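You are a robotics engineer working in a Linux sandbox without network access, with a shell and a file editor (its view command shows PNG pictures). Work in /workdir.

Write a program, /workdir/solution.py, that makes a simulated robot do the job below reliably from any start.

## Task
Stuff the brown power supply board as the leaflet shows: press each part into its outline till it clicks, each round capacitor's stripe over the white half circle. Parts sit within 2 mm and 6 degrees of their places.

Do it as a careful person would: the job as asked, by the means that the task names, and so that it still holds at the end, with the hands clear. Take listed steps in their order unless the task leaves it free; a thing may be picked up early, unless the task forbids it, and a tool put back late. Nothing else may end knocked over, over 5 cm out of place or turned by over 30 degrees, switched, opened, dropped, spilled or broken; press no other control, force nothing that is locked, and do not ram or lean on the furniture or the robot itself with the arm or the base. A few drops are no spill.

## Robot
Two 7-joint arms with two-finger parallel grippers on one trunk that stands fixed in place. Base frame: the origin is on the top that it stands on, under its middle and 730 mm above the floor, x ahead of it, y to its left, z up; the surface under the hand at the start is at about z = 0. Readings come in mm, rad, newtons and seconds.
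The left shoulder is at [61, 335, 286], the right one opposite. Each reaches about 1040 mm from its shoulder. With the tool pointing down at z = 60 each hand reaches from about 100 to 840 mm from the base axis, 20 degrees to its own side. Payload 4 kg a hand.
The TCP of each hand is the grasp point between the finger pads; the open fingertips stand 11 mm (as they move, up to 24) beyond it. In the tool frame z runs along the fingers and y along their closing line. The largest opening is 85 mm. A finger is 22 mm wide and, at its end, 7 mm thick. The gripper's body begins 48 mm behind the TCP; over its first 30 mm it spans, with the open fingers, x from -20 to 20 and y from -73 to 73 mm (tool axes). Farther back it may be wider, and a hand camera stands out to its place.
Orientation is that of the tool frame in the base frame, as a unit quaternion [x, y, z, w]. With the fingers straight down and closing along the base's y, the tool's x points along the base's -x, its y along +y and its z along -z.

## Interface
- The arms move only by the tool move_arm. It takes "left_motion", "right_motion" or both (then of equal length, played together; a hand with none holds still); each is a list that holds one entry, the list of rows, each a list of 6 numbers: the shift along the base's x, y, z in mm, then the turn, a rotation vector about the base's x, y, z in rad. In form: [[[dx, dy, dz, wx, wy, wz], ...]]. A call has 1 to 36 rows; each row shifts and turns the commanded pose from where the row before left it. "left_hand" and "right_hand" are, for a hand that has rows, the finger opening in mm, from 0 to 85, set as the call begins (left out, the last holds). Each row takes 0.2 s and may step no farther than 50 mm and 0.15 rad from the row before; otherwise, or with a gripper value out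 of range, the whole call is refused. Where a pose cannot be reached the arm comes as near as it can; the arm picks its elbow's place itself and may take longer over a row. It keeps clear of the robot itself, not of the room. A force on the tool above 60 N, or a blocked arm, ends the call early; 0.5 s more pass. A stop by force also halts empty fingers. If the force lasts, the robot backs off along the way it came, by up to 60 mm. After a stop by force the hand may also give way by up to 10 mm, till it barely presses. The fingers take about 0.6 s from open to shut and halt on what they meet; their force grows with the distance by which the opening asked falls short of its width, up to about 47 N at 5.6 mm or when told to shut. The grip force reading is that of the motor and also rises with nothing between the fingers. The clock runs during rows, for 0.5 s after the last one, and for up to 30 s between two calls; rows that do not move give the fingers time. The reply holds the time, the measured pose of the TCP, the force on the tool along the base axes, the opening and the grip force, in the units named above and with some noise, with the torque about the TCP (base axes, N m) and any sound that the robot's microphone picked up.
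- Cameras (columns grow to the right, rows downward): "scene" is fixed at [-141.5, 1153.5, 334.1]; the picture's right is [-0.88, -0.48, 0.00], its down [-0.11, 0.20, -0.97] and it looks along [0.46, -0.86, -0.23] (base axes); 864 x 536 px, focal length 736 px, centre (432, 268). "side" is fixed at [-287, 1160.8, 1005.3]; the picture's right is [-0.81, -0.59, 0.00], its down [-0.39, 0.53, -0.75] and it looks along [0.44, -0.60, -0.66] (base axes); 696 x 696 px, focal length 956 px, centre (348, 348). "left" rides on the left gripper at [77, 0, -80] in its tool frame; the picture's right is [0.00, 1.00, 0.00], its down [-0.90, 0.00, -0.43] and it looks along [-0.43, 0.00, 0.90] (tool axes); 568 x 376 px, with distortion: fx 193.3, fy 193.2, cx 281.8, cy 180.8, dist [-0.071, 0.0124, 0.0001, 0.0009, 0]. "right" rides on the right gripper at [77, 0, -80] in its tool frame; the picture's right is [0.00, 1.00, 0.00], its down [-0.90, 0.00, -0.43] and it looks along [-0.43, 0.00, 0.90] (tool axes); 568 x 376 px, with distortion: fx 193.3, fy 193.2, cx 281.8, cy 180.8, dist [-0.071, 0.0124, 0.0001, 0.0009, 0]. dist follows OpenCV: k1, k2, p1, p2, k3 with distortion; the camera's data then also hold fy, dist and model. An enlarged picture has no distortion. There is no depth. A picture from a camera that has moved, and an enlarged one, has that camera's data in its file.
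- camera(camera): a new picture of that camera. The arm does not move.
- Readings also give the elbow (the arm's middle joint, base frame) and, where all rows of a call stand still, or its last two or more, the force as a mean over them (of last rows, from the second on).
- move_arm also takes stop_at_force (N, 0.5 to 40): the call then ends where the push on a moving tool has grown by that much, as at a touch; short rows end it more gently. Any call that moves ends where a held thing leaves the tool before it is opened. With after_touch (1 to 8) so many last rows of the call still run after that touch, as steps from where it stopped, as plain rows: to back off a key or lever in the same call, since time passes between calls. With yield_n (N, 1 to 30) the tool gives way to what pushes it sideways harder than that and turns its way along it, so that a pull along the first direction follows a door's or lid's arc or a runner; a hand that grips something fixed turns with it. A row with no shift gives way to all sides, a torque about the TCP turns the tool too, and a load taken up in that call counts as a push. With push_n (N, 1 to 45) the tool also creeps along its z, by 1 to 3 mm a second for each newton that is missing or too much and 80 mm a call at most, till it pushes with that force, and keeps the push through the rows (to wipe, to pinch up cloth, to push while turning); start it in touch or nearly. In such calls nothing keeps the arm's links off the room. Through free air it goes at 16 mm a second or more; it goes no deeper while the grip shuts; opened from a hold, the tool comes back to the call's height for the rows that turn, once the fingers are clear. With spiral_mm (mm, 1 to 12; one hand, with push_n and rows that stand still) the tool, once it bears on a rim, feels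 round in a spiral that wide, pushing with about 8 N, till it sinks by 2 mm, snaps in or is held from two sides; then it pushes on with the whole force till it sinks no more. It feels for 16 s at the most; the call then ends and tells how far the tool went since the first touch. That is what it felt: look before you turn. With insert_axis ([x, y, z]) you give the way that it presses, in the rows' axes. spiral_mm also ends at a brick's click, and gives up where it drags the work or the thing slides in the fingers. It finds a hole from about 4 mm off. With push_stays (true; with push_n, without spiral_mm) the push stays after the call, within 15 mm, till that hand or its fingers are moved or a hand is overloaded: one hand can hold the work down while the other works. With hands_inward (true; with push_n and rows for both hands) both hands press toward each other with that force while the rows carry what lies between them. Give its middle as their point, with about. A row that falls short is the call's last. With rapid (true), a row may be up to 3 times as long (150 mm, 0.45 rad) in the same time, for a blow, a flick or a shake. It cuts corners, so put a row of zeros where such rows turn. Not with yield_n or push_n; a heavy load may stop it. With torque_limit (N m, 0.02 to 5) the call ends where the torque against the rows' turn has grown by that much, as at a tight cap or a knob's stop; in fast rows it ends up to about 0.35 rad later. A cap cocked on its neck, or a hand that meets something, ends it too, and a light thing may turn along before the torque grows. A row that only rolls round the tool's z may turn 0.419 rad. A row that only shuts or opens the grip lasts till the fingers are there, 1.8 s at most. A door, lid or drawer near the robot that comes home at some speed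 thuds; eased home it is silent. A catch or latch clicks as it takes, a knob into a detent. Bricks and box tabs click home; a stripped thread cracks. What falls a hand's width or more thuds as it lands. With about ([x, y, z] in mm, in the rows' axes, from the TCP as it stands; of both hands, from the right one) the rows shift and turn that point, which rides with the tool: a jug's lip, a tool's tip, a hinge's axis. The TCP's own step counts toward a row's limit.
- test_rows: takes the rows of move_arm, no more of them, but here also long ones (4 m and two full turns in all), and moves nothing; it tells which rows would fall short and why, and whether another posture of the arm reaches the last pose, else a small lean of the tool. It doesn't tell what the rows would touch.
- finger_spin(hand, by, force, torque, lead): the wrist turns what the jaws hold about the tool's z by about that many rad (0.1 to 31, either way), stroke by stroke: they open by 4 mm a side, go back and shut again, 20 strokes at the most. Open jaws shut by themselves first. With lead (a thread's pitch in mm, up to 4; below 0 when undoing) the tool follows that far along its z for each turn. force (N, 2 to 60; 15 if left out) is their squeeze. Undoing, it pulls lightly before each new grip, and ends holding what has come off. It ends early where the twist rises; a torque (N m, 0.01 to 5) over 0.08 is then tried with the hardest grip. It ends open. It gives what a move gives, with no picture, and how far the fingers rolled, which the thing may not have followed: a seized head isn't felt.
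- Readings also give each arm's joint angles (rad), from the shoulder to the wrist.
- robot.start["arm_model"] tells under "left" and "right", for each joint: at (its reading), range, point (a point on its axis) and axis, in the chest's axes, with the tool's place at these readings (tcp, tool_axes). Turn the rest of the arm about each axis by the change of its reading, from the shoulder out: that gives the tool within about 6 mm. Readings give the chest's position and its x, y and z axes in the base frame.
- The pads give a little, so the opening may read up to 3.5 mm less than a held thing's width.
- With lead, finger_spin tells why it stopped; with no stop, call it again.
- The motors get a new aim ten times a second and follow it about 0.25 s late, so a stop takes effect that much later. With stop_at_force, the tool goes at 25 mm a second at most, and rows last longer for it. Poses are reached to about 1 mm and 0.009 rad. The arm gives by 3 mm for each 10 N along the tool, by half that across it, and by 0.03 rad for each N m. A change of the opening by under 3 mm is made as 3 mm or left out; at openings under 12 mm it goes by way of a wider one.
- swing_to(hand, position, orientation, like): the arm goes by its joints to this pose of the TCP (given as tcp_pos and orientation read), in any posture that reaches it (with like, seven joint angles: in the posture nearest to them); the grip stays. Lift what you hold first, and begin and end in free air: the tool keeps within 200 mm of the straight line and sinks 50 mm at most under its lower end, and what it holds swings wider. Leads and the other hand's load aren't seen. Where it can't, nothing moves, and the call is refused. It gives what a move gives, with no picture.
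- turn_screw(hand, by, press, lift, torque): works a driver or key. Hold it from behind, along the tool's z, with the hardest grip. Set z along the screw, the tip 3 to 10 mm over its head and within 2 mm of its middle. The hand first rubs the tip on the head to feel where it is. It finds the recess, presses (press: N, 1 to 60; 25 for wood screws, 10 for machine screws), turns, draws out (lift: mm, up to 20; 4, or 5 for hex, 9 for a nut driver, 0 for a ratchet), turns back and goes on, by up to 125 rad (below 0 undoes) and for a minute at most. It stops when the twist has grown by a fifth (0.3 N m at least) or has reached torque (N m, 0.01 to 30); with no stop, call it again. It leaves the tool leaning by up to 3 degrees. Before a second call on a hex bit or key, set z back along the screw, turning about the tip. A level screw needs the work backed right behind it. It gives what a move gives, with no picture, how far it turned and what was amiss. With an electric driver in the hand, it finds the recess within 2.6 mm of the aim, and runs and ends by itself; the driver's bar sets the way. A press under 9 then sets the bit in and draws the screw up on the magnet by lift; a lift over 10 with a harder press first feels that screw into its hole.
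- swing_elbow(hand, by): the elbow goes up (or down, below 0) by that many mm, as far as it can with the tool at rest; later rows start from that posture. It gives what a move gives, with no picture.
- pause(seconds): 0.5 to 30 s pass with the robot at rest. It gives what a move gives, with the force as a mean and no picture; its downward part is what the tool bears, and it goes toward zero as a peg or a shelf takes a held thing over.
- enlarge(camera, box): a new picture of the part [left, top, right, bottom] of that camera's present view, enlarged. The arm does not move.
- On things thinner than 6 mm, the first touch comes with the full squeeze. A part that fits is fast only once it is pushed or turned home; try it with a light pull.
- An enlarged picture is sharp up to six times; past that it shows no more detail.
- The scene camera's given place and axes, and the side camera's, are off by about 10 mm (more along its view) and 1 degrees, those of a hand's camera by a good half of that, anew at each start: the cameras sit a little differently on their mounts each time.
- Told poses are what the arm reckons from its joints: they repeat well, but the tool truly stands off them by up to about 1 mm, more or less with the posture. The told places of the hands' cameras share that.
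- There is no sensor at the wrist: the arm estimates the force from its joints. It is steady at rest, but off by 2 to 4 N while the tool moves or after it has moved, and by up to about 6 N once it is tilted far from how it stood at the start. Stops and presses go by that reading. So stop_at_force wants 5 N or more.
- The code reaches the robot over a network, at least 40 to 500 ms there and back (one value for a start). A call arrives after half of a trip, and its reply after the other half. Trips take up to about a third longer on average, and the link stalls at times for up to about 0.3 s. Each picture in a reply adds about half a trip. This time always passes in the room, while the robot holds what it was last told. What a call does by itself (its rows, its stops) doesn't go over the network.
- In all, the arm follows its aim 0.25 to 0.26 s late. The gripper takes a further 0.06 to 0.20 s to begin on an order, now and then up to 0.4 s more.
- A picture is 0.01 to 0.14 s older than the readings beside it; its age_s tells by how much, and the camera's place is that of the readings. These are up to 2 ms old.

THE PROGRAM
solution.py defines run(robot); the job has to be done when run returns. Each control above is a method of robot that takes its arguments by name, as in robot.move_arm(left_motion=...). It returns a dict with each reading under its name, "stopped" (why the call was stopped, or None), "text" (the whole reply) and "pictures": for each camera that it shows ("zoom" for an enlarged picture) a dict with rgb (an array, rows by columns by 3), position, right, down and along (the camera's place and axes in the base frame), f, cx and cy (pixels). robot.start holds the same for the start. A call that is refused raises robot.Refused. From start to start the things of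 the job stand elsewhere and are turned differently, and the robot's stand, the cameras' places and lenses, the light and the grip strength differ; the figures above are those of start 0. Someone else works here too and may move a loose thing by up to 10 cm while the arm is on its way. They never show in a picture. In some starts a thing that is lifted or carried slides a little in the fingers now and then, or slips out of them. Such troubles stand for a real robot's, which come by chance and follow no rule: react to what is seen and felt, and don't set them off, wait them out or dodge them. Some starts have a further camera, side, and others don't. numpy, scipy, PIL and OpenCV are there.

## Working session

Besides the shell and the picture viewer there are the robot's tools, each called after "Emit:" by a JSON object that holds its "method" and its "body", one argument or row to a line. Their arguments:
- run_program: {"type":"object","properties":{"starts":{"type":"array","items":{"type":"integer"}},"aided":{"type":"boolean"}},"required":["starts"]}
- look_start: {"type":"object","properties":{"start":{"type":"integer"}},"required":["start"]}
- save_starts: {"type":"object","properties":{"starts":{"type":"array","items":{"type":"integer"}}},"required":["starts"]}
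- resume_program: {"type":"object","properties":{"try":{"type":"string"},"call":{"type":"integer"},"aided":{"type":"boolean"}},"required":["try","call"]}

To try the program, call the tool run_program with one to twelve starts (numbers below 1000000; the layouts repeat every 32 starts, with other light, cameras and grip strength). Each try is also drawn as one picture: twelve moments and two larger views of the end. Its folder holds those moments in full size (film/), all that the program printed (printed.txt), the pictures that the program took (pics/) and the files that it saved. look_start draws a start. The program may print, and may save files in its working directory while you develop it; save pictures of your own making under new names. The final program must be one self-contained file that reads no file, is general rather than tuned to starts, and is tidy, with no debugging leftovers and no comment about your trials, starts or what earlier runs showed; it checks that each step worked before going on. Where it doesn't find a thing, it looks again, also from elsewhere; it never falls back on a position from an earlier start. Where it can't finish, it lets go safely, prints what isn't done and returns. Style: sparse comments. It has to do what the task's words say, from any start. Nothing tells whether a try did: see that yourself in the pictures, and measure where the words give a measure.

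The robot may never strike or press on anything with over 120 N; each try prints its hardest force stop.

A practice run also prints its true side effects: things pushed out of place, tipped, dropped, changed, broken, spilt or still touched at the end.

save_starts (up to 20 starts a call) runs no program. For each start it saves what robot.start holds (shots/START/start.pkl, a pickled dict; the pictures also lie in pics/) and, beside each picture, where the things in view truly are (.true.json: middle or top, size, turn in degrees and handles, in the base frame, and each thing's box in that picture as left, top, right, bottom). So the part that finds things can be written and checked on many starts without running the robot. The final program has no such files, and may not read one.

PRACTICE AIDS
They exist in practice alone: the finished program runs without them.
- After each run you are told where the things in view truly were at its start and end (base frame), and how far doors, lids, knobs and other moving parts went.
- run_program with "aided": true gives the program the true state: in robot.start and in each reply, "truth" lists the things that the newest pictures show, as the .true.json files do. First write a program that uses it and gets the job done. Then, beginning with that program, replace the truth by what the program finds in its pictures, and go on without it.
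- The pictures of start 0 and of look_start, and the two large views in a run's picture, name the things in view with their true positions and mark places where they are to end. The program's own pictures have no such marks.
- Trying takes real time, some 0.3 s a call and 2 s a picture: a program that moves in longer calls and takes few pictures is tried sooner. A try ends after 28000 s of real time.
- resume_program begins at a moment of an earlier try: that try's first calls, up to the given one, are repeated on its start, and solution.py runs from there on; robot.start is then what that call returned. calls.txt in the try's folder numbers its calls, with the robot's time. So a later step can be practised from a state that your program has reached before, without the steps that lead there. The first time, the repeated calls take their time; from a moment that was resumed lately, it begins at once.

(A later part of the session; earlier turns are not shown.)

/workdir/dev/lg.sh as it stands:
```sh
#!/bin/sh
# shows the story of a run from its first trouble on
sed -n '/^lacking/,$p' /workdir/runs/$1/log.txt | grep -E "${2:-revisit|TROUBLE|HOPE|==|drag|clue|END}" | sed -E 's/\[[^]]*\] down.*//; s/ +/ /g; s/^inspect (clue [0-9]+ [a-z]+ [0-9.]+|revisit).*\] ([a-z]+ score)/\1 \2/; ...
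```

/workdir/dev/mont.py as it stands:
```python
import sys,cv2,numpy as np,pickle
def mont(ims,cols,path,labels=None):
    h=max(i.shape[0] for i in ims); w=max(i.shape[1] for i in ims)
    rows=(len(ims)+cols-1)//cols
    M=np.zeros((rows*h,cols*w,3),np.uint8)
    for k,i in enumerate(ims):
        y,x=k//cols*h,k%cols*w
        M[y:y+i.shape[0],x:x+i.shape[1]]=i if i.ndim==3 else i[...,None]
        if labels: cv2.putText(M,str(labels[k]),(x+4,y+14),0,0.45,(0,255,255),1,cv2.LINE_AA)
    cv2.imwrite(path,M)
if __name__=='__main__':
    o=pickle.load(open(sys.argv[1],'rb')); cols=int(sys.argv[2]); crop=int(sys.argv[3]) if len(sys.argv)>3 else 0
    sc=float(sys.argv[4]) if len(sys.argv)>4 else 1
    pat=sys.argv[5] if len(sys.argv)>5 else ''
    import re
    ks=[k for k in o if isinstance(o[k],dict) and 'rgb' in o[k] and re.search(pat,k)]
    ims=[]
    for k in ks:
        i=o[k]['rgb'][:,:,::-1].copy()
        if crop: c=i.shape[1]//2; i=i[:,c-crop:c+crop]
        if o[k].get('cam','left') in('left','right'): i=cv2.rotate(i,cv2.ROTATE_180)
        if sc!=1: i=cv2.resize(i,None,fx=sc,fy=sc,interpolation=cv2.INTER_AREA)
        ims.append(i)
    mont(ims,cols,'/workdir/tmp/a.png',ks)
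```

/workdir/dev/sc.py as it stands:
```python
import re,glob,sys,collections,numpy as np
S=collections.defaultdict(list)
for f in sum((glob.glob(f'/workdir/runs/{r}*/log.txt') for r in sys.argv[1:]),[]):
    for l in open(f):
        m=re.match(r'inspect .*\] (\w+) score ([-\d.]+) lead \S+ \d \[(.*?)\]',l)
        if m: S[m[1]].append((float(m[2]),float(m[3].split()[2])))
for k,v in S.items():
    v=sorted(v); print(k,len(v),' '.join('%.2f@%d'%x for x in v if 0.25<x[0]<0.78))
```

```bash
cd /workdir; export OMP_NUM_THREADS=1 OPENBLAS_NUM_THREADS=1; dev/lg.sh 027_start9 | tail -22; python3 dev/sc.py 027 | cut -c1-330; for s in 3 8 9; do echo "--- $s"; grep -E "TROUBLE|seated False|^follow|^drag" runs/027_start$s/log.txt | grep -v purpose | sed -E 's/stopped: stopped.*left the tool.*/SLIP/' | cut -c1-90; done
```

```text
== ('green', 68, 18) 2516 green [469.67 663.39 8.05] left give cost 1.4 w 16.1 gap 4.5 
TROUBLE 2587 dropped on purpose
== ('green', 68, 18) 2587 green [441.78 652.91 8.07] left give cost 2.7 w 16.1 gap 2.5 
== ('green', 103, 18) 2701 green [303.03 150.52 7.95] right move cost 6.4 w 26.3 gap 4.5 
revisit green score 0.91 lead 0.17 3 [380.48 -59.05 20.95] [0.83 0.56 0. ] 2751
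== ('green', 103, 18) 2753 green [380.48 -59.05 20.95] right give cost 1.7 w 16.0 gap 4.5 
TROUBLE 2813 dropped on purpose
clue 1 green 2.17 green score -0.14 lead -0.14 2 [ 250.94 -271.07 8.09] [-0.33 0.94 0. ] 2858
clue 2 green 1.94 green score 0.93 lead 0.14 3 [ 45.12 -44.21 7.98] [ 0.83 0.56 -0. ] 2888
== ('green', 103, 18) 2888 green [ 45.12 -44.21 7.98] left move cost 5.0 w 16.1 gap 4.5 
revisit green score 0.96 lead 0.18 3 [419.03 -59.71 20.98] [0.85 0.53 0. ] 2953
== ('green', 103, 18) 2955 green [419.03 -59.71 20.98] right give cost 1.6 w 16.0 gap 4.5 
== ('green', 103, -18) 3042 green [305.1 169.84 8.01] right move cost 6.4 w 26.2 gap 4.5 
revisit green score -0.08 lead -0.08 2 [301.23 193.65 13.56] [-0.55 0.75 -0.36] 3077
TROUBLE 3077 a part does not lie as it did
clue 1 green 1.52 green score -0.11 lead -0.11 2 [ 251.33 -271.28 8.11] [-0.32 0.95 0. ] 3150
clue 2 dark 1.29 black score 0.84 lead 0.14 3 [409.62 176.65 6.32] [-0.94 -0.34 -0.01] 3179
clue 3 any 1.04 short score 0.20 lead 0.07 2 [ 242.59 -249.96 19.34] [-0.83 -0. 0.55] 3202
clue 1 green 1.09 green score -0.10 lead -0.10 2 [ 251.33 -271.33 8.24] [-0.32 0.95 -0.01] 3285
clue 1 green 0.75 green score -0.11 lead -0.11 2 [ 250.99 -271.29 8.09] [-0.32 0.95 0. ] 3352
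clue 1 green 0.48 green score -0.10 lead -0.10 2 [ 251.17 -271.32 8.12] [-0.33 0.94 -0. ] 3420
END 9 cpu 259.079805868 time 3477.6
relay 9 
green 28 
red 15 
yellow 13 
brown 9 
teal 11 0.33@10
long 11 0.34@3 0.76@15
large 6 0.75@17
choke 12 
black 23 0.36@4 0.38@5 0.41@4 0.53@15
sink 13 0.28@27 0.39@38
short 16 0.42@10 0.66@6
--- 3
TROUBLE 1286 a part does not lie as it did
TROUBLE 4230 a part does not lie as it did
TROUBLE 4261 a part does not lie as it did
TROUBLE 4579 a part does not lie as it did
TROUBLE 4738 a grip missed
--- 8
TROUBLE 1368 a part cannot be seated as it is held
TROUBLE 1432 a part slipped out
TROUBLE 1623 a part slipped out
TROUBLE 3608 the right arm was SLIP
TROUBLE 4552 the right arm was SLIP
TROUBLE 5748 the left arm was SLIP
seated False score 0.81 lead 0.81 [0.16 0.28 0.18] 0.1 twist -0.0 #2982
--- 9
TROUBLE 1106 the left arm was SLIP
TROUBLE 1302 the left arm was SLIP
TROUBLE 2164 a part does not lie as it did
TROUBLE 3077 a part does not lie as it did
```

```bash
cd /workdir && cat build.sh && wc -l src/* dev/hooks.py && cat src/f_bench.py
```

```text
#!/bin/sh
cd /workdir; cat src/[a-z]_*.py dev/hooks.py $1 > solution.py; python3 -c "import ast;ast.parse(open('solution.py').read())"
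   208 src/a_geometry.py
    25 src/b_view.py
   232 src/c_parts.py
   199 src/c_zfit.py
   269 src/d_rig.py
   131 src/e_board.py
   220 src/f_bench.py
   151 src/g_scout.py
   284 src/h_holds.py
   375 src/i_job.py
    16 src/j_run.py
    54 dev/hooks.py
  2164 total


# The bench and what lies on it

AREA = np.array([(-425, 580), (-340, 415)])
FIXTURE = [Solid(125, 85, (24, BOARD_TOP)), Solid(131, 91, (18, 24))]
FIXTURE += [Solid(10, y, (0, z), shift(x)) for x in (-100, 100) for y, z in [(86, 18), (106, 3)]]
FIXTURE += [Solid(4.5, 4.5, (0, 5.5), shift(x, y), 4.5) for x in (-100, 100) for y in (-97, 97)]
PAD_TOP, LEAFLET, LEAN = 13.0, np.array([420, 0, 300]), 29
SURE, RING = 0.6, 8 * np.array([X, Y, -X, -Y])
# The kinds that a clue may stand for.
CLUES = {'blue': ['relay'], 'red': ['red'], 'green': ['green'], 'teal': ['teal'], 'yellow': ['yellow', 'large'],
         'cream': ['long', 'short'], 'brown': ['brown'], 'copper': ['choke'], 'dark': ['black', 'choke', 'teal'],
         'any': ['sink', 'short', 'black', 'long']}


class Part:
    def __init__(self, kind, pose, score=1.0):
        self.kind, self.pose, self.score = kind, pose, score
        self.middle = apply(pose, kind.middle)
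        self.solids = [s.moved(pose) for s in kind.solids]
        self.moves, self.tried = 0, []

    def moved(self, T):
        return Part(self.kind, T @ self.pose, self.score)

    def apart(self, other):
        return norm(self.middle - other.middle), apart(self.pose, other.pose)[1]

    def overlaps(self, other):
        return min(self.solids[0].distance(other.middle), other.solids[0].distance(self.middle)) < 2.5


def lead(found):
    """By how much the best of some fits beats the best one that differs from it."""
    best = found[0]
    return best.score - max([p.score for p in found if best.kind.differ(best.pose, p.pose)] + [0])


def easel(foot, width, height):
    return [Solid(width / 2, (0, 20), (0, height), foot @ turn(X, -LEAN)), Solid(width / 2, (0, 0.66 * height), (0, 2), foot),
            Solid(width / 2 - 70, (0.35 * height, 0.66 * height), (0, 0.55 * height), foot)]


class Bench:
    """The fixed things round the board, the loose parts and the seated ones."""

    def __init__(self, board):
        self.board, self.plane = board, aimed(Z, board[:3, 1], np.r_[board[:2, 3], 0])
        self.table = Solid(3000, 3000, (-100, 0))
        self.fixture = [s.moved(shift(z=board[2, 3] - BOARD_TOP) @ self.plane) for s in FIXTURE]
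        self.bounds = [Solid(3000, (AREA[1, 1] + 5, 900), (0, 2000), self.plane), Solid((AREA[0, 1], 3000), (-120, 900), (0, 170), self.plane)]
        self.bounds += easel(self.plane @ shift(AREA[0, 1] + 540, 185), 1000, 320)
        self.leaflet = easel(self.plane @ shift(0, 150), 3000, 330)
        radii = [(slot, KINDS[slot[0]].high[0] + 1.5) for slot in SLOTS if KINDS[slot[0]].round]
        self.marks = [Solid(r, (-r, 1), (0, 1), self.seat(slot)) for slot, r in radii]
        self.pads, self.loose, self.seated = [], [], []

    def fixed(self):
        return self.fixture + self.pads + self.leaflet + self.bounds + FRAME_SOLIDS

    def room(self):
        """What a travelling arm keeps clear of."""
        top = max([30] + [p.kind.high[2] for p in self.seated])
        return [Solid(3000, 3000, (-100, 42)), Solid(131, 91, (-30, top), self.board)] + self.leaflet + self.bounds

    def solids(self, without=()):
        return self.fixed() + [s for p in self.loose + self.seated if p not in without for s in p.solids]

    def ground(self, P):
        """The height of the table, pad or board under some points."""
        tops = self.fixture + self.pads
        return 200 - np.min([s.entry(P * [1, 1, 0] + 200 * Z, -Z * np.ones_like(P)) for s in tops + [self.table]], 0)

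    def on_board(self, place):
        return self.ground(place) > BOARD_TOP - 2

    def settled(self, part):
        """The part set down on what it nearly touches."""
        P = apply(part.pose, part.kind.hull)
        drop = (P[:, 2] - self.ground(P)).min()
        return part.moved(shift(z=-drop * (abs(drop) < 1.6)))

    def seat(self, slot):
        return self.board @ shift(*slot[1:])

    def find_pads(self, views):
        xs, ys = (np.arange(*span, 1.5) for span in AREA)
        plane, votes = shift(z=PAD_TOP) @ self.plane, 0
        for view in views:
            image, seen = view.flat(plane, xs, ys)
            votes = votes + seen * (likeness(COLOURS['pink'], *hues(image, view.white)) - 0.4)
        mask = cv2.morphologyEx((votes > 0).astype('u1'), cv2.MORPH_OPEN, np.ones((15, 15)))
        self.pads = []
        for contour in cv2.findContours(mask, cv2.RETR_EXTERNAL, cv2.CHAIN_APPROX_SIMPLE)[0]:
            corners = apply(plane, np.c_[cv2.boxPoints(cv2.minAreaRect(contour))[:, ::-1] * 1.5 + AREA[:, 0], np.zeros(4)])
            long, short = sorted(np.diff(corners[:3], axis=0), key=norm, reverse=True)
            if norm(short) > 80:
                pose, x, y = aimed(Z, long, corners.mean(0) * [1, 1, 0]), norm(short) / 2, norm(long) / 2
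                self.pads += [Solid(x, y, (0, PAD_TOP), pose), Solid(x + 2.5, y + 2.5, (0, 6), pose)]
                debug('pad', apply(inv(self.plane), pose[:3, 3]), 2 * x, 2 * y, np.degrees(np.arccos(abs(unit(long)[0]))))

    def find_leaflet(self, views):
        """Places the leaflet behind the board where its outline is lighter inside than outside."""
        t = np.linspace(0.05, 0.95, 12)
        outline = np.vstack([grid([-0.5, 0.5], [0], t), grid(t - 0.5, [0], [0, 1])]) * LEAFLET
        outward = np.vstack([grid([-1, 1], [0], 0 * t), grid(0 * t, [0], [-1, 1])])
        images = [np.log(cv2.GaussianBlur(v.rgb.mean(2, dtype='f4'), (0, 0), 0.8) + 20) for v in views]
        tries = grid(np.arange(-80, 220, 10), np.arange(150, 250, 10), np.arange(-12, 13, 3))
        for band in (14, 10, 7, 5, 4, 3):
            feet = self.plane @ frame(None, tries * [1, 1, 0]) @ turn(Z, tries[:, 2])
            rims = [apply(feet @ turn(X, -LEAN), outline + d * outward) for d in (-band, band)]
            total = 0
            for view, image in zip(views, images):
                inner, outer = (sample(image, view.pixels(rim)) for rim in rims)
                total = total + (np.clip(inner - outer, -0.25, 0.25) * (inner * outer > 0)).mean(1)
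            best = np.argsort(-total)[:10]
            self.leaflet = easel(feet[best[0]], *LEAFLET[::2])
            last = tries[best[0]]
            tries = RANDOM.normal(tries[best].repeat(50, 0), np.multiply(band, [0.4, 0.4, 0.1]))
        debug('leaflet', last, total.max())

    def clues(self, view):
        """Places where a picture shows a part's colour, or anything at all ('any'): colour, strength and place."""
        eye, size = view.pose[:3, 3], np.array(view.rgb.shape[1::-1])
        way = view.pose[:3, :3] @ np.r_[(size / 2 - view.centre) / view.f, 1]
        shrink = max(1, view.f * abs(way[2]) / eye[2] / 1.3)
        image = cv2.resize(view.rgb, None, fx=1 / shrink, fy=1 / shrink, interpolation=cv2.INTER_AREA)
        uv = (np.dstack(np.indices(image.shape[:2])[::-1]) + 0.5) * shrink - 0.5
        rays = np.dstack([(uv - view.centre) / view.f, np.ones(uv.shape[:2])]) @ view.pose[:3, :3].T
        few, sight = rays[::2, ::2].copy(), eye + np.outer(np.linspace(0, -eye[2] / way[2], 8), way)
        # Table, board, pads, their dark rims, the fixture's feet, the white half circles, and what hides the bench.
        groups = [[self.table], self.fixture[:1], self.pads[::2], self.fixture[1:2] + self.pads[1::2], self.fixture[2:], self.marks,
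                  view.solids + self.leaflet + self.bounds + [p.solids[0] for p in self.seated]]
        groups = [[s.entry(eye, few) for s in group if s.distance(sight).min() < 220] for group in groups]
        what = np.argmin([np.min(group + [np.full(few.shape[:2], 1e4)], 0) for group in groups], 0)
        what = cv2.resize(what.astype('u1'), image.shape[1::-1], interpolation=cv2.INTER_NEAREST)
        height = np.array([0, BOARD_TOP, PAD_TOP, 0, 0, BOARD_TOP, 0])[what] + 11
        P = eye + rays * (height - eye[2])[..., None] / np.minimum(rays[..., 2:], -1e-3)
        local = apply(inv(self.plane), P)[..., :2]
        what[((local < AREA[:, 0]) | (local > AREA[:, 1])).any(2)] = 6

        def within(*kinds, margin=5):
            return cv2.erode(np.isin(what, kinds).astype('u1'), np.ones((margin, margin)))

        hue, saturation, brightness = hues(image, view.white)
        around = cv2.medianBlur(brightness.astype('u1'), 101) + 5.0
        colours, log = (hue, saturation, 130 * brightness / around), cv2.GaussianBlur(np.log(brightness + 20), (0, 0), 0.7)
        edges = np.hypot(cv2.Sobel(log, -1, 1, 0), cv2.Sobel(log, -1, 0, 1)) / 8
        edges -= cv2.morphologyEx(edges, cv2.MORPH_OPEN, np.ones((5, 5)))
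        maps = {key: likeness(COLOURS[key], *colours) * within(0, 1, 2, 3, 4, 5) for key in CLUES if key not in ('any', 'dark')}
        maps['dark'] = likeness(COLOURS['dark'], hue, saturation, 170 * brightness / around) * within(0, 1, 2, 4, 5)
        maps['any'] = np.clip(edges / 0.015 - 0.7, 0, 1) * within(0, margin=7) + likeness(COLOURS['metal'], *colours) * within(2, margin=9) / 2
        if within(1).any():
            tint = np.log((image + 15.0) / (np.median(image[within(1) > 0], 0) + 15))
            odd = np.clip(norm(tint - np.clip(tint.mean(2, keepdims=True), -0.4, 0.4), axis=2) / 0.25 - 0.6, 0, 1)
            odd = cv2.morphologyEx(odd * within(1, margin=3), cv2.MORPH_OPEN, np.ones((5, 5)))
            maps = {key: np.where(np.isin(what, (1, 5)), odd * (1.5 if key == 'any' else m), m) for key, m in maps.items()}
        found = []
        for key, evidence in maps.items():
            evidence = cv2.GaussianBlur(evidence.astype('f4'), (0, 0), 11 if key == 'any' else 7)
            evidence = evidence - cv2.blur(evidence, (71, 71))
            peaks = (evidence == cv2.dilate(evidence, np.ones((17, 17)))) & (evidence > 0.04)
            found += [(key, strength, place) for strength, place in zip(evidence[peaks], P[peaks])]
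        return found

    def fit(self, views, kind, place, leaning=False):
        """The poses near a place that the pictures support best, the best first."""
        spread, palette = 4 + 0.5 * kind.reach, SHADED if self.ground(place + RING).max() > 10 else COLOURS
        skin = kind.faces[kind.faces[:, 2] > 0] if self.on_board(place) else kind.faces
        rough, fine = ([Chip(v, place, kind.reach + spread + 8, scale, self.solids(), palette) for v in views] for scale in (2, 4.5))
        place, steps = np.r_[place[:2], self.ground(place)], np.linspace(-spread, spread, 2 * int(spread / 2.5) + 1)
        if leaning:
            poses = frame(Rot.random(1500, RANDOM).as_matrix())
            poses = np.array([kind.rested(T, place * [1, 1, 0] + max(place[2] - 13, 0) * Z) for T in poses])
            shifts = grid(steps[::2], steps[::2], [0, 5, 10, 15])
        else:
            poses = shift(*place) @ (turn(Z, np.arange(0, 360, 12))[:, None] @ kind.rests).reshape(-1, 4, 4)
            shifts = grid(steps, steps, [0])
        poses, scores = sweep(kind, rough, poses, shifts, 2.0 if leaning else 1.1)
        for count, angle, step in [(40, 10, 2), (16, 5, 1.2)][not leaning:]:
            seeds = distinct(kind, poses, scores, count, 4)
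            turns = RANDOM.normal(0, np.radians(angle), (12, 6)) * [0, 0, 0, 1, 1, 1] * (np.arange(12) > 0)[:, None]
            poses = np.vstack([nudged(T, turns, kind.middle) for T in seeds])
            poses, scores = sweep(kind, rough, poses, step * grid(*[(-1, 0, 1)] * 3), 0.6 * step)
        poses = np.array([refine(kind, rough, T, (1.5, 1, 0.7)) for T in distinct(kind, poses, scores, 10, 3)])
        found, around = [], self.fixed() + [self.table]
        for _ in range(3):
            before = found[0].score if found else -9
            for T in distinct(kind, poses, np.array([judge(kind, fine, T, 0.7) for T in poses]), 5, 1.5):
                T = refine(kind, fine, T, (1, 0.7, 0.5, 0.35, 0.3))
                gap = clearance(around, apply(T, skin[:, :3])).min()
                found.append(Part(kind, T, judge(kind, fine, T) - 0.08 * max(-2 - gap, 0)))
            found.sort(key=lambda p: -p.score)
            if found[0].score < before + 0.02:
                break
            poses = found[0].pose @ np.vstack([kind.twins, frame(None, 5 * np.r_[np.eye(3), -np.eye(3)])])
        return found

    def track(self, views, part, play, axes=np.eye(3), twins=False):
        """The poses near a part's expected one that the pictures support best, the best first."""
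        kind, play, around = part.kind, np.array(play, float), self.solids([part])
        rough, fine = ([Chip(v, part.middle, kind.reach + 3 * play[:3].max() + 7, scale, around, SHADED) for v in views] for scale in (2, 5.5))
        turns = np.c_[np.zeros((60, 3)), np.radians(RANDOM.normal(0, 1.5 * play[3:], (60, 3))) @ axes.T]
        shifts = grid(*[np.arange(-int(2 * p), int(2 * p) + 1) * 1.4 for p in play[:3]]) @ axes.T
        poses = distinct(kind, *sweep(kind, rough, nudged(part.pose, turns, kind.middle), shifts, 1.0), 4, 2)

        def fitted(T, anchor, wide=1.0):
            T = refine(kind, fine, T, (wide, 0.7, 0.5, 0.35, 0.3, 0.25, 0.25), anchor, play, axes)
            away = np.array([apply(T, kind.middle) - part.middle, np.degrees(rotvec(T[:3, :3] @ anchor[:3, :3].T))]) @ axes
            T, stripe = read_top(fine, kind, T) if kind.round else (T, 0)
            fit = Part(kind, T, judge(kind, fine, T) + 0.15 * stripe - 0.05 * max(norm(away.ravel() / play) - 1, 0))
            fit.offset = fine[-1].pose[:3, 3] - fine[-1].told[:3, 3]
            return fit

        found = [fitted(part.pose, part.pose, 0.7)] + [fitted(T, part.pose) for T in [part.pose, *poses]]
        if twins:
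            best = max(found, key=lambda p: p.score).pose
            found += [fitted(T, T) for T in best @ kind.twins if kind.differ(T, best) or kind.round]
        return sorted(found, key=lambda p: -p.score)
```

```bash
cd /workdir && cat dev/v.py && cat dev/hooks.py && cat dev/ed.py
```

```text
import sys,os,glob,pickle,time
_src=''.join(open(f).read() for f in sorted(glob.glob('/workdir/src/[a-z]_*.py')))
open('/tmp/_all.py','w').write(_src)
exec(compile(_src,'/tmp/_all.py','exec'))
sys.path.insert(0,'/workdir/dev')
from mont import mont
np.set_printoptions(suppress=True,precision=2,linewidth=200)
def debug(*a): print(*a)
def record(*a): pass
def load(run):
    vs=[]
    with open(f'/workdir/runs/{run}/views.pkl','rb') as f:
        while True:
            try: d=pickle.load(f)
            except EOFError: break
            v=View.__new__(View); v.__dict__.update(d); vs.append(v)
            if 'raw' in d: v.solids=[Solid(*h,p,r) for h,p,r in d['raw']]
            if 'balls' in d:
                v.solids=[x.moved(v.tool) for x in hand_solids(v.opening)]+FRAME_SOLIDS
                for (P,r),h in zip(v.balls,HANDS):
                    P=P[0]; v.solids+=[Solid(r, r, (-r, norm(P[b] - P[a]) + r), aimed(P[b] - P[a], X + 0.3 * Y, P[a])) for a, b, r in [(0, 7, 52), (7, 13, 46)]+[(13,17,60)]*(h!=v.hand)]
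    return vs
def cal(run): return pickle.load(open(f'/workdir/runs/{run}/cal.pkl','rb'))
def upright(v,size=376,gamma=.7):
    d=v.pixels(v.pose[:3,3]+v.pose[:3,:3]@np.r_[(np.array([284,188])-v.centre)/v.f,1]*170+[[0,0,0],[0,0,10]]); d=d[1]-d[0]
    a=np.degrees(np.arctan2(d[0],-d[1])) if norm(d)>8 else 0
    M=cv2.getRotationMatrix2D((284,188),a,size/376); M[0,2]-=284-size/2; M[1,2]-=188-size/2
    return M
def draw(v,shape,T,size=376,gamma=.7,zoom=1,col=(0,0,255),center=None):
    P=apply(T,shape.middle) if center is None else center
    eye=v.pose[:3,3]; far=norm(P-eye); sc=size/(2*shape.reach+10)*zoom
    C=View(None,sc*far,(size/2,size/2),aimed(P-eye,-Z+0.05*v.pose[:3,1],eye))
    st=(np.arange(size)-size/2)/C.f; rays=grid(st,st,[1])[:,[1,0,2]].reshape(size,size,3)@C.pose[:3,:3].T
    im=cv2.remap(v.rgb,v.pixels(eye+rays).astype('f4'),None,cv2.INTER_CUBIC); im=np.ascontiguousarray((255*(im[...,::-1]/255)**gamma).astype('u1'))
    e=shape.aspect((eye-P)@T[:3,:3],30)[1]
    for p in C.pixels(apply(T,e[:,:3])): cv2.circle(im,(int(p[0]*16),int(p[1]*16)),12,col,-1,cv2.LINE_AA,4)
    return im
def lying(kind,c,yaw,tilt=90):
    R=turn(Z,yaw-90*kind.round)@turn(X,tilt)@(turn(Z,90) if kind.round else np.eye(4))
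    return shift(*c)@R@shift(*-(kind.middle-[0,0,2]))
def crop(v,P,reach,size=300,gamma=.7):
    eye=v.pose[:3,3]; far=norm(P-eye); sc=size/(2*reach)
    C=View(None,sc*far,(size/2,size/2),aimed(P-eye,-Z+0.05*v.pose[:3,1],eye))
    st=(np.arange(size)-size/2)/C.f; rays=grid(st,st,[1])[:,[1,0,2]].reshape(size,size,3)@C.pose[:3,:3].T
    im=cv2.remap(v.rgb,v.pixels(eye+rays).astype('f4'),None,cv2.INTER_CUBIC); return np.ascontiguousarray((255*(im[...,::-1]/255)**gamma).astype('u1'))
def mosaic(vs,plane,xs,ys,gamma=.7):
    G=apply(plane,grid(xs,ys,[0])).reshape(len(xs),len(ys),3)
    out=np.zeros(G.shape,'u1'); best=np.full(G.shape[:2],1e9)
    for v in vs:
        im,seen=v.flat(plane,xs,ys)
        eye=v.pose[:3,3]; d=norm(G[...,:2]-eye[:2],axis=2)
        s=G[::4,::4]; hid=np.zeros(s.shape[:2],bool)
        for so in [x.moved(v.tool,3) for x in hand_solids(v.opening)[:8]]+FRAME_SOLIDS: hid|=so.entry(eye,s-eye)<1
        hid=cv2.resize(hid.astype('u1'),G.shape[1::-1],interpolation=0)
        d=d+1000.*hid+(2000 if v.f<300 else 0)
        m=seen&(d<best); out[m]=im[m]; best[m]=d[m]
    return np.ascontiguousarray((255*(out[::-1,::-1,::-1]/255)**gamma).astype('u1'))
def wire(v,solids,gamma=.55,cols=[(0,0,255),(0,255,0),(255,0,0),(255,0,255),(0,200,255)],im=None):
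    if im is None: im=np.ascontiguousarray((255*(v.rgb[...,::-1]/255)**gamma).astype('u1'))
    for k,s in enumerate(solids):
        C=grid(*[(-h,h) for h in s.half])
        for i in range(8):
            for b in (1,2,4):
                if not i&b:
                    L=np.linspace(C[i],C[i|b],max(2,int(norm(C[i]-C[i|b])/(900/v.f)))); W=apply(s.pose,L); W=W[(W-v.pose[:3,3])@v.pose[:3,2]>20]
                    for p in v.pixels(W):
                        if abs(p).max()<2000: cv2.circle(im,(int(p[0]*16),int(p[1]*16)),10,cols[k%len(cols)],-1,cv2.LINE_AA,4)
    return im

import json
def truth(s):
    out={}
    for f in glob.glob(f'/workdir/shots/{s}/pics/*.true.json'):
        for t in json.load(open(f))['things']: out[(t['name'],tuple(t['centre']))]=t
    names={k.name:key for key,k in KINDS.items()}
    return [(names[t['name']],t) for t in out.values() if t['name'] in names]
def whiten(vs):
    for h in HANDS:
        mine=[v for v in vs if v.hand==h]
        px=np.vstack([cv2.blur(v.rgb,(5,5))[::8,::8] for v in mine]); hu,sa,br=hues(px,np.ones(3)); w=np.median(px[(sa<0.2)&(br>70)&(br<235)],0)
        for v in mine: v.white=w/w.mean()
def surveyed(s,run='017'):
    r='%s_start%d'%(run,s); vs=[v for v in load(r) if v.tag.startswith('survey')]; whiten(vs)
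    b=Bench(cal(r)['board']); tiles=[v for v in vs if v.f>300]
    b.find_pads(tiles); b.find_leaflet([v for v in vs if v.f<300]); return b,tiles,vs
def censused(s,run='020'):
    r='%s_start%d'%(run,s); L=load(r); vs=[v for v in L if v.tag=='survey']; whiten(vs)
    global debug; d=debug; debug=lambda *a:0
    b=Bench(cal(r)['board']); tiles=[v for v in vs if v.f>300]
    b.find_pads(tiles); b.find_leaflet([v for v in vs if v.f<300]); debug=d
    G={}
    for v in L:
        if v.tag.startswith('clue'): G.setdefault(v.tag,[]).append(v)
    loose=[Part(KINDS[k],T,sc) for k,T,sc in pickle.load(open(f'/workdir/runs/{r}/loose.pkl','rb'))]
    return b,tiles,[(t.split()[2],float(t.split()[3]),np.array(t.split()[4:],float),V) for t,V in G.items()],loose
STARTS=[0,2,4,5,6,7,8,9,11,12]
def allcases(starts=None,name='cases'):
    C=pickle.load(open(f'/workdir/tmp/{name}.pkl','rb'))
    for s in starts or STARTS:
        d,G=pickle.load(open(f'/workdir/tmp/case{s}.pkl','rb')); b=Bench.__new__(Bench); b.__dict__.update(d)
        for c,g in zip([c for c in C if c['s']==s],G): yield c,b,g[3]
class FakeRobot:
    def __init__(self,s): self.start=pickle.load(open(f'/workdir/shots/{s}/start.pkl','rb'))
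def planning(s,run='020'):
    d,G=pickle.load(open(f'/workdir/tmp/case{s}.pkl','rb')); b=Bench.__new__(Bench); b.__dict__.update(d)
    b.loose=[b.settled(Part(KINDS[k],T,sc)) for k,T,sc in pickle.load(open(f'/workdir/runs/{run}_start{s}/loose.pkl','rb'))]
    rig=Rig(FakeRobot(s)); rig.room=b.room(); return rig,b,Planner(rig,b)
def fits(run):
    out=[]
    with open(f'/workdir/runs/{run}/fits.pkl','rb') as f:
        while True:
            try: out.append(pickle.load(f))
            except EOFError: break
    return out
def views_n(run,ns):
    out={}
    with open(f'/workdir/runs/{run}/views.pkl','rb') as f:
        while len(out)<len(set(ns)):
            try: d=pickle.load(f)
            except EOFError: break
            if d['n'] in ns:
                v=View.__new__(View); v.__dict__.update(d); v.solids=[Solid(*h,p,r) for h,p,r in d['raw']]; out[d['n']]=v
    return out
def sheet(ims,cols,path='/workdir/tmp/a.png'):
    h,w=ims[0].shape[:2]; rows=-(-len(ims)//cols); S=np.zeros((rows*h,cols*w,3),'u1')
    for i,im in enumerate(ims): S[i//cols*h:(i//cols+1)*h,i%cols*w:(i%cols+1)*w]=im
    cv2.imwrite(path,S)
def label(im,t): cv2.putText(im,t,(3,14),0,0.45,(0,0,0),3); cv2.putText(im,t,(3,14),0,0.45,(0,255,255),1); return im
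def benched(run):
    c=cal(run); b=Bench(c['board'])
    for k,L in c['fixed'].items(): setattr(b,k,[Solid(*h,p,r) for h,p,r in L])
    return b
def tagged(run,test):
    out={}
    with open(f'/workdir/runs/{run}/views.pkl','rb') as f:
        last=None
        while True:
            try: d=pickle.load(f)
            except EOFError: break
            if test(d):
                v=View.__new__(View); v.__dict__.update(d); v.solids=[Solid(*h,p,r) for h,p,r in d['raw']]
                out.setdefault(d['tag'],[]).append(v)
    return out


import time as _time, pickle as _pickle
_LOG = open('log.txt', 'w')
_TRACE = open('trace.txt', 'w')
_TAG = ['']
_TRUTH = [None]
_N = [0]
np.set_printoptions(suppress=True, precision=2, linewidth=250)


def debug(*a):
    print(*a, file=_LOG, flush=True)


def trace(name, arguments, state):
    _N[0] += 1
    hand = arguments.get('hand') or ('left' if 'left_motion' in arguments else 'right' if 'right_motion' in arguments else 'left')
    rows = np.array(arguments.get(hand + '_motion', [[[0] * 6]]))[0]
    print(_N[0], state['time'], name, hand, len(rows), rows.sum(0), {k: v for k, v in arguments.items() if 'motion' not in k and k not in ('hand', 'like', 'orientation', 'position')},
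          state[hand + '_tcp_pos'], state[hand + '_contact_force'], state[hand + '_grip_width'], state['stopped'],
          [l for l in state['text'].splitlines() if 'heard' in l or 'first touch' in l or 'short' in l], file=_TRACE, flush=True)


def _packed(view):
    d = dict(view.__dict__); d['raw'] = [(s.half, s.pose, s.radius) for s in d.pop('solids')]
    return d


def record(view, reply):
    _N[0] += 1
    _TRUTH[0] = reply.get('truth')
    view.tag, view.n, view.truth = _TAG[0], _N[0], reply.get('truth')
    with open('views.pkl', 'ab') as f:
        _pickle.dump(_packed(view), f)


def keep(part, views, prior):
    with open('fits.pkl', 'ab') as f:
        _pickle.dump((_TAG[0], _N[0], part.kind.label, part.pose, part.score, [(v.n, v.slack) for v in views], prior.pose), f)


def versus(part):
    truth = _TRUTH[0]
    if isinstance(truth, dict):
        truth = truth.get('things')
    best = min([t for t in truth or [] if t['name'] == part.kind.name], key=lambda t: norm(part.middle - t['centre']), default=None)
    return '#%d' % _N[0] + ('' if best is None else ' err %s' % (apply(part.pose, (part.kind.hull.min(0) + part.kind.hull.max(0)) / 2) - best['centre']).round(1))


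def dump(job):
    rig = job.rig
    _pickle.dump(dict(mount=rig.mount, board=job.bench.board, white=rig.white, loose=[(p.kind.label, p.pose, p.score) for p in job.bench.loose], fixed={k: [(s.half, s.pose, s.radius) for s in getattr(job.bench, k)] for k in ('pads', 'leaflet')}, n=_N[0]), open('cal.pkl', 'wb'))
    debug('lacking', job.scout.lacking(), '#', _N[0], 't', rig.state['time'])
import os
os.chdir('/workdir')
def sub(f,a,b,n=1):
    f='src/'+[x for x in os.listdir('src') if x.startswith(f)][0] if '/' not in f else f
    s=open(f).read(); assert s.count(a)>=1,(f,a); assert n==0 or s.count(a)==1,('many',f,a); open(f,'w').write(s.replace(a,b))
```

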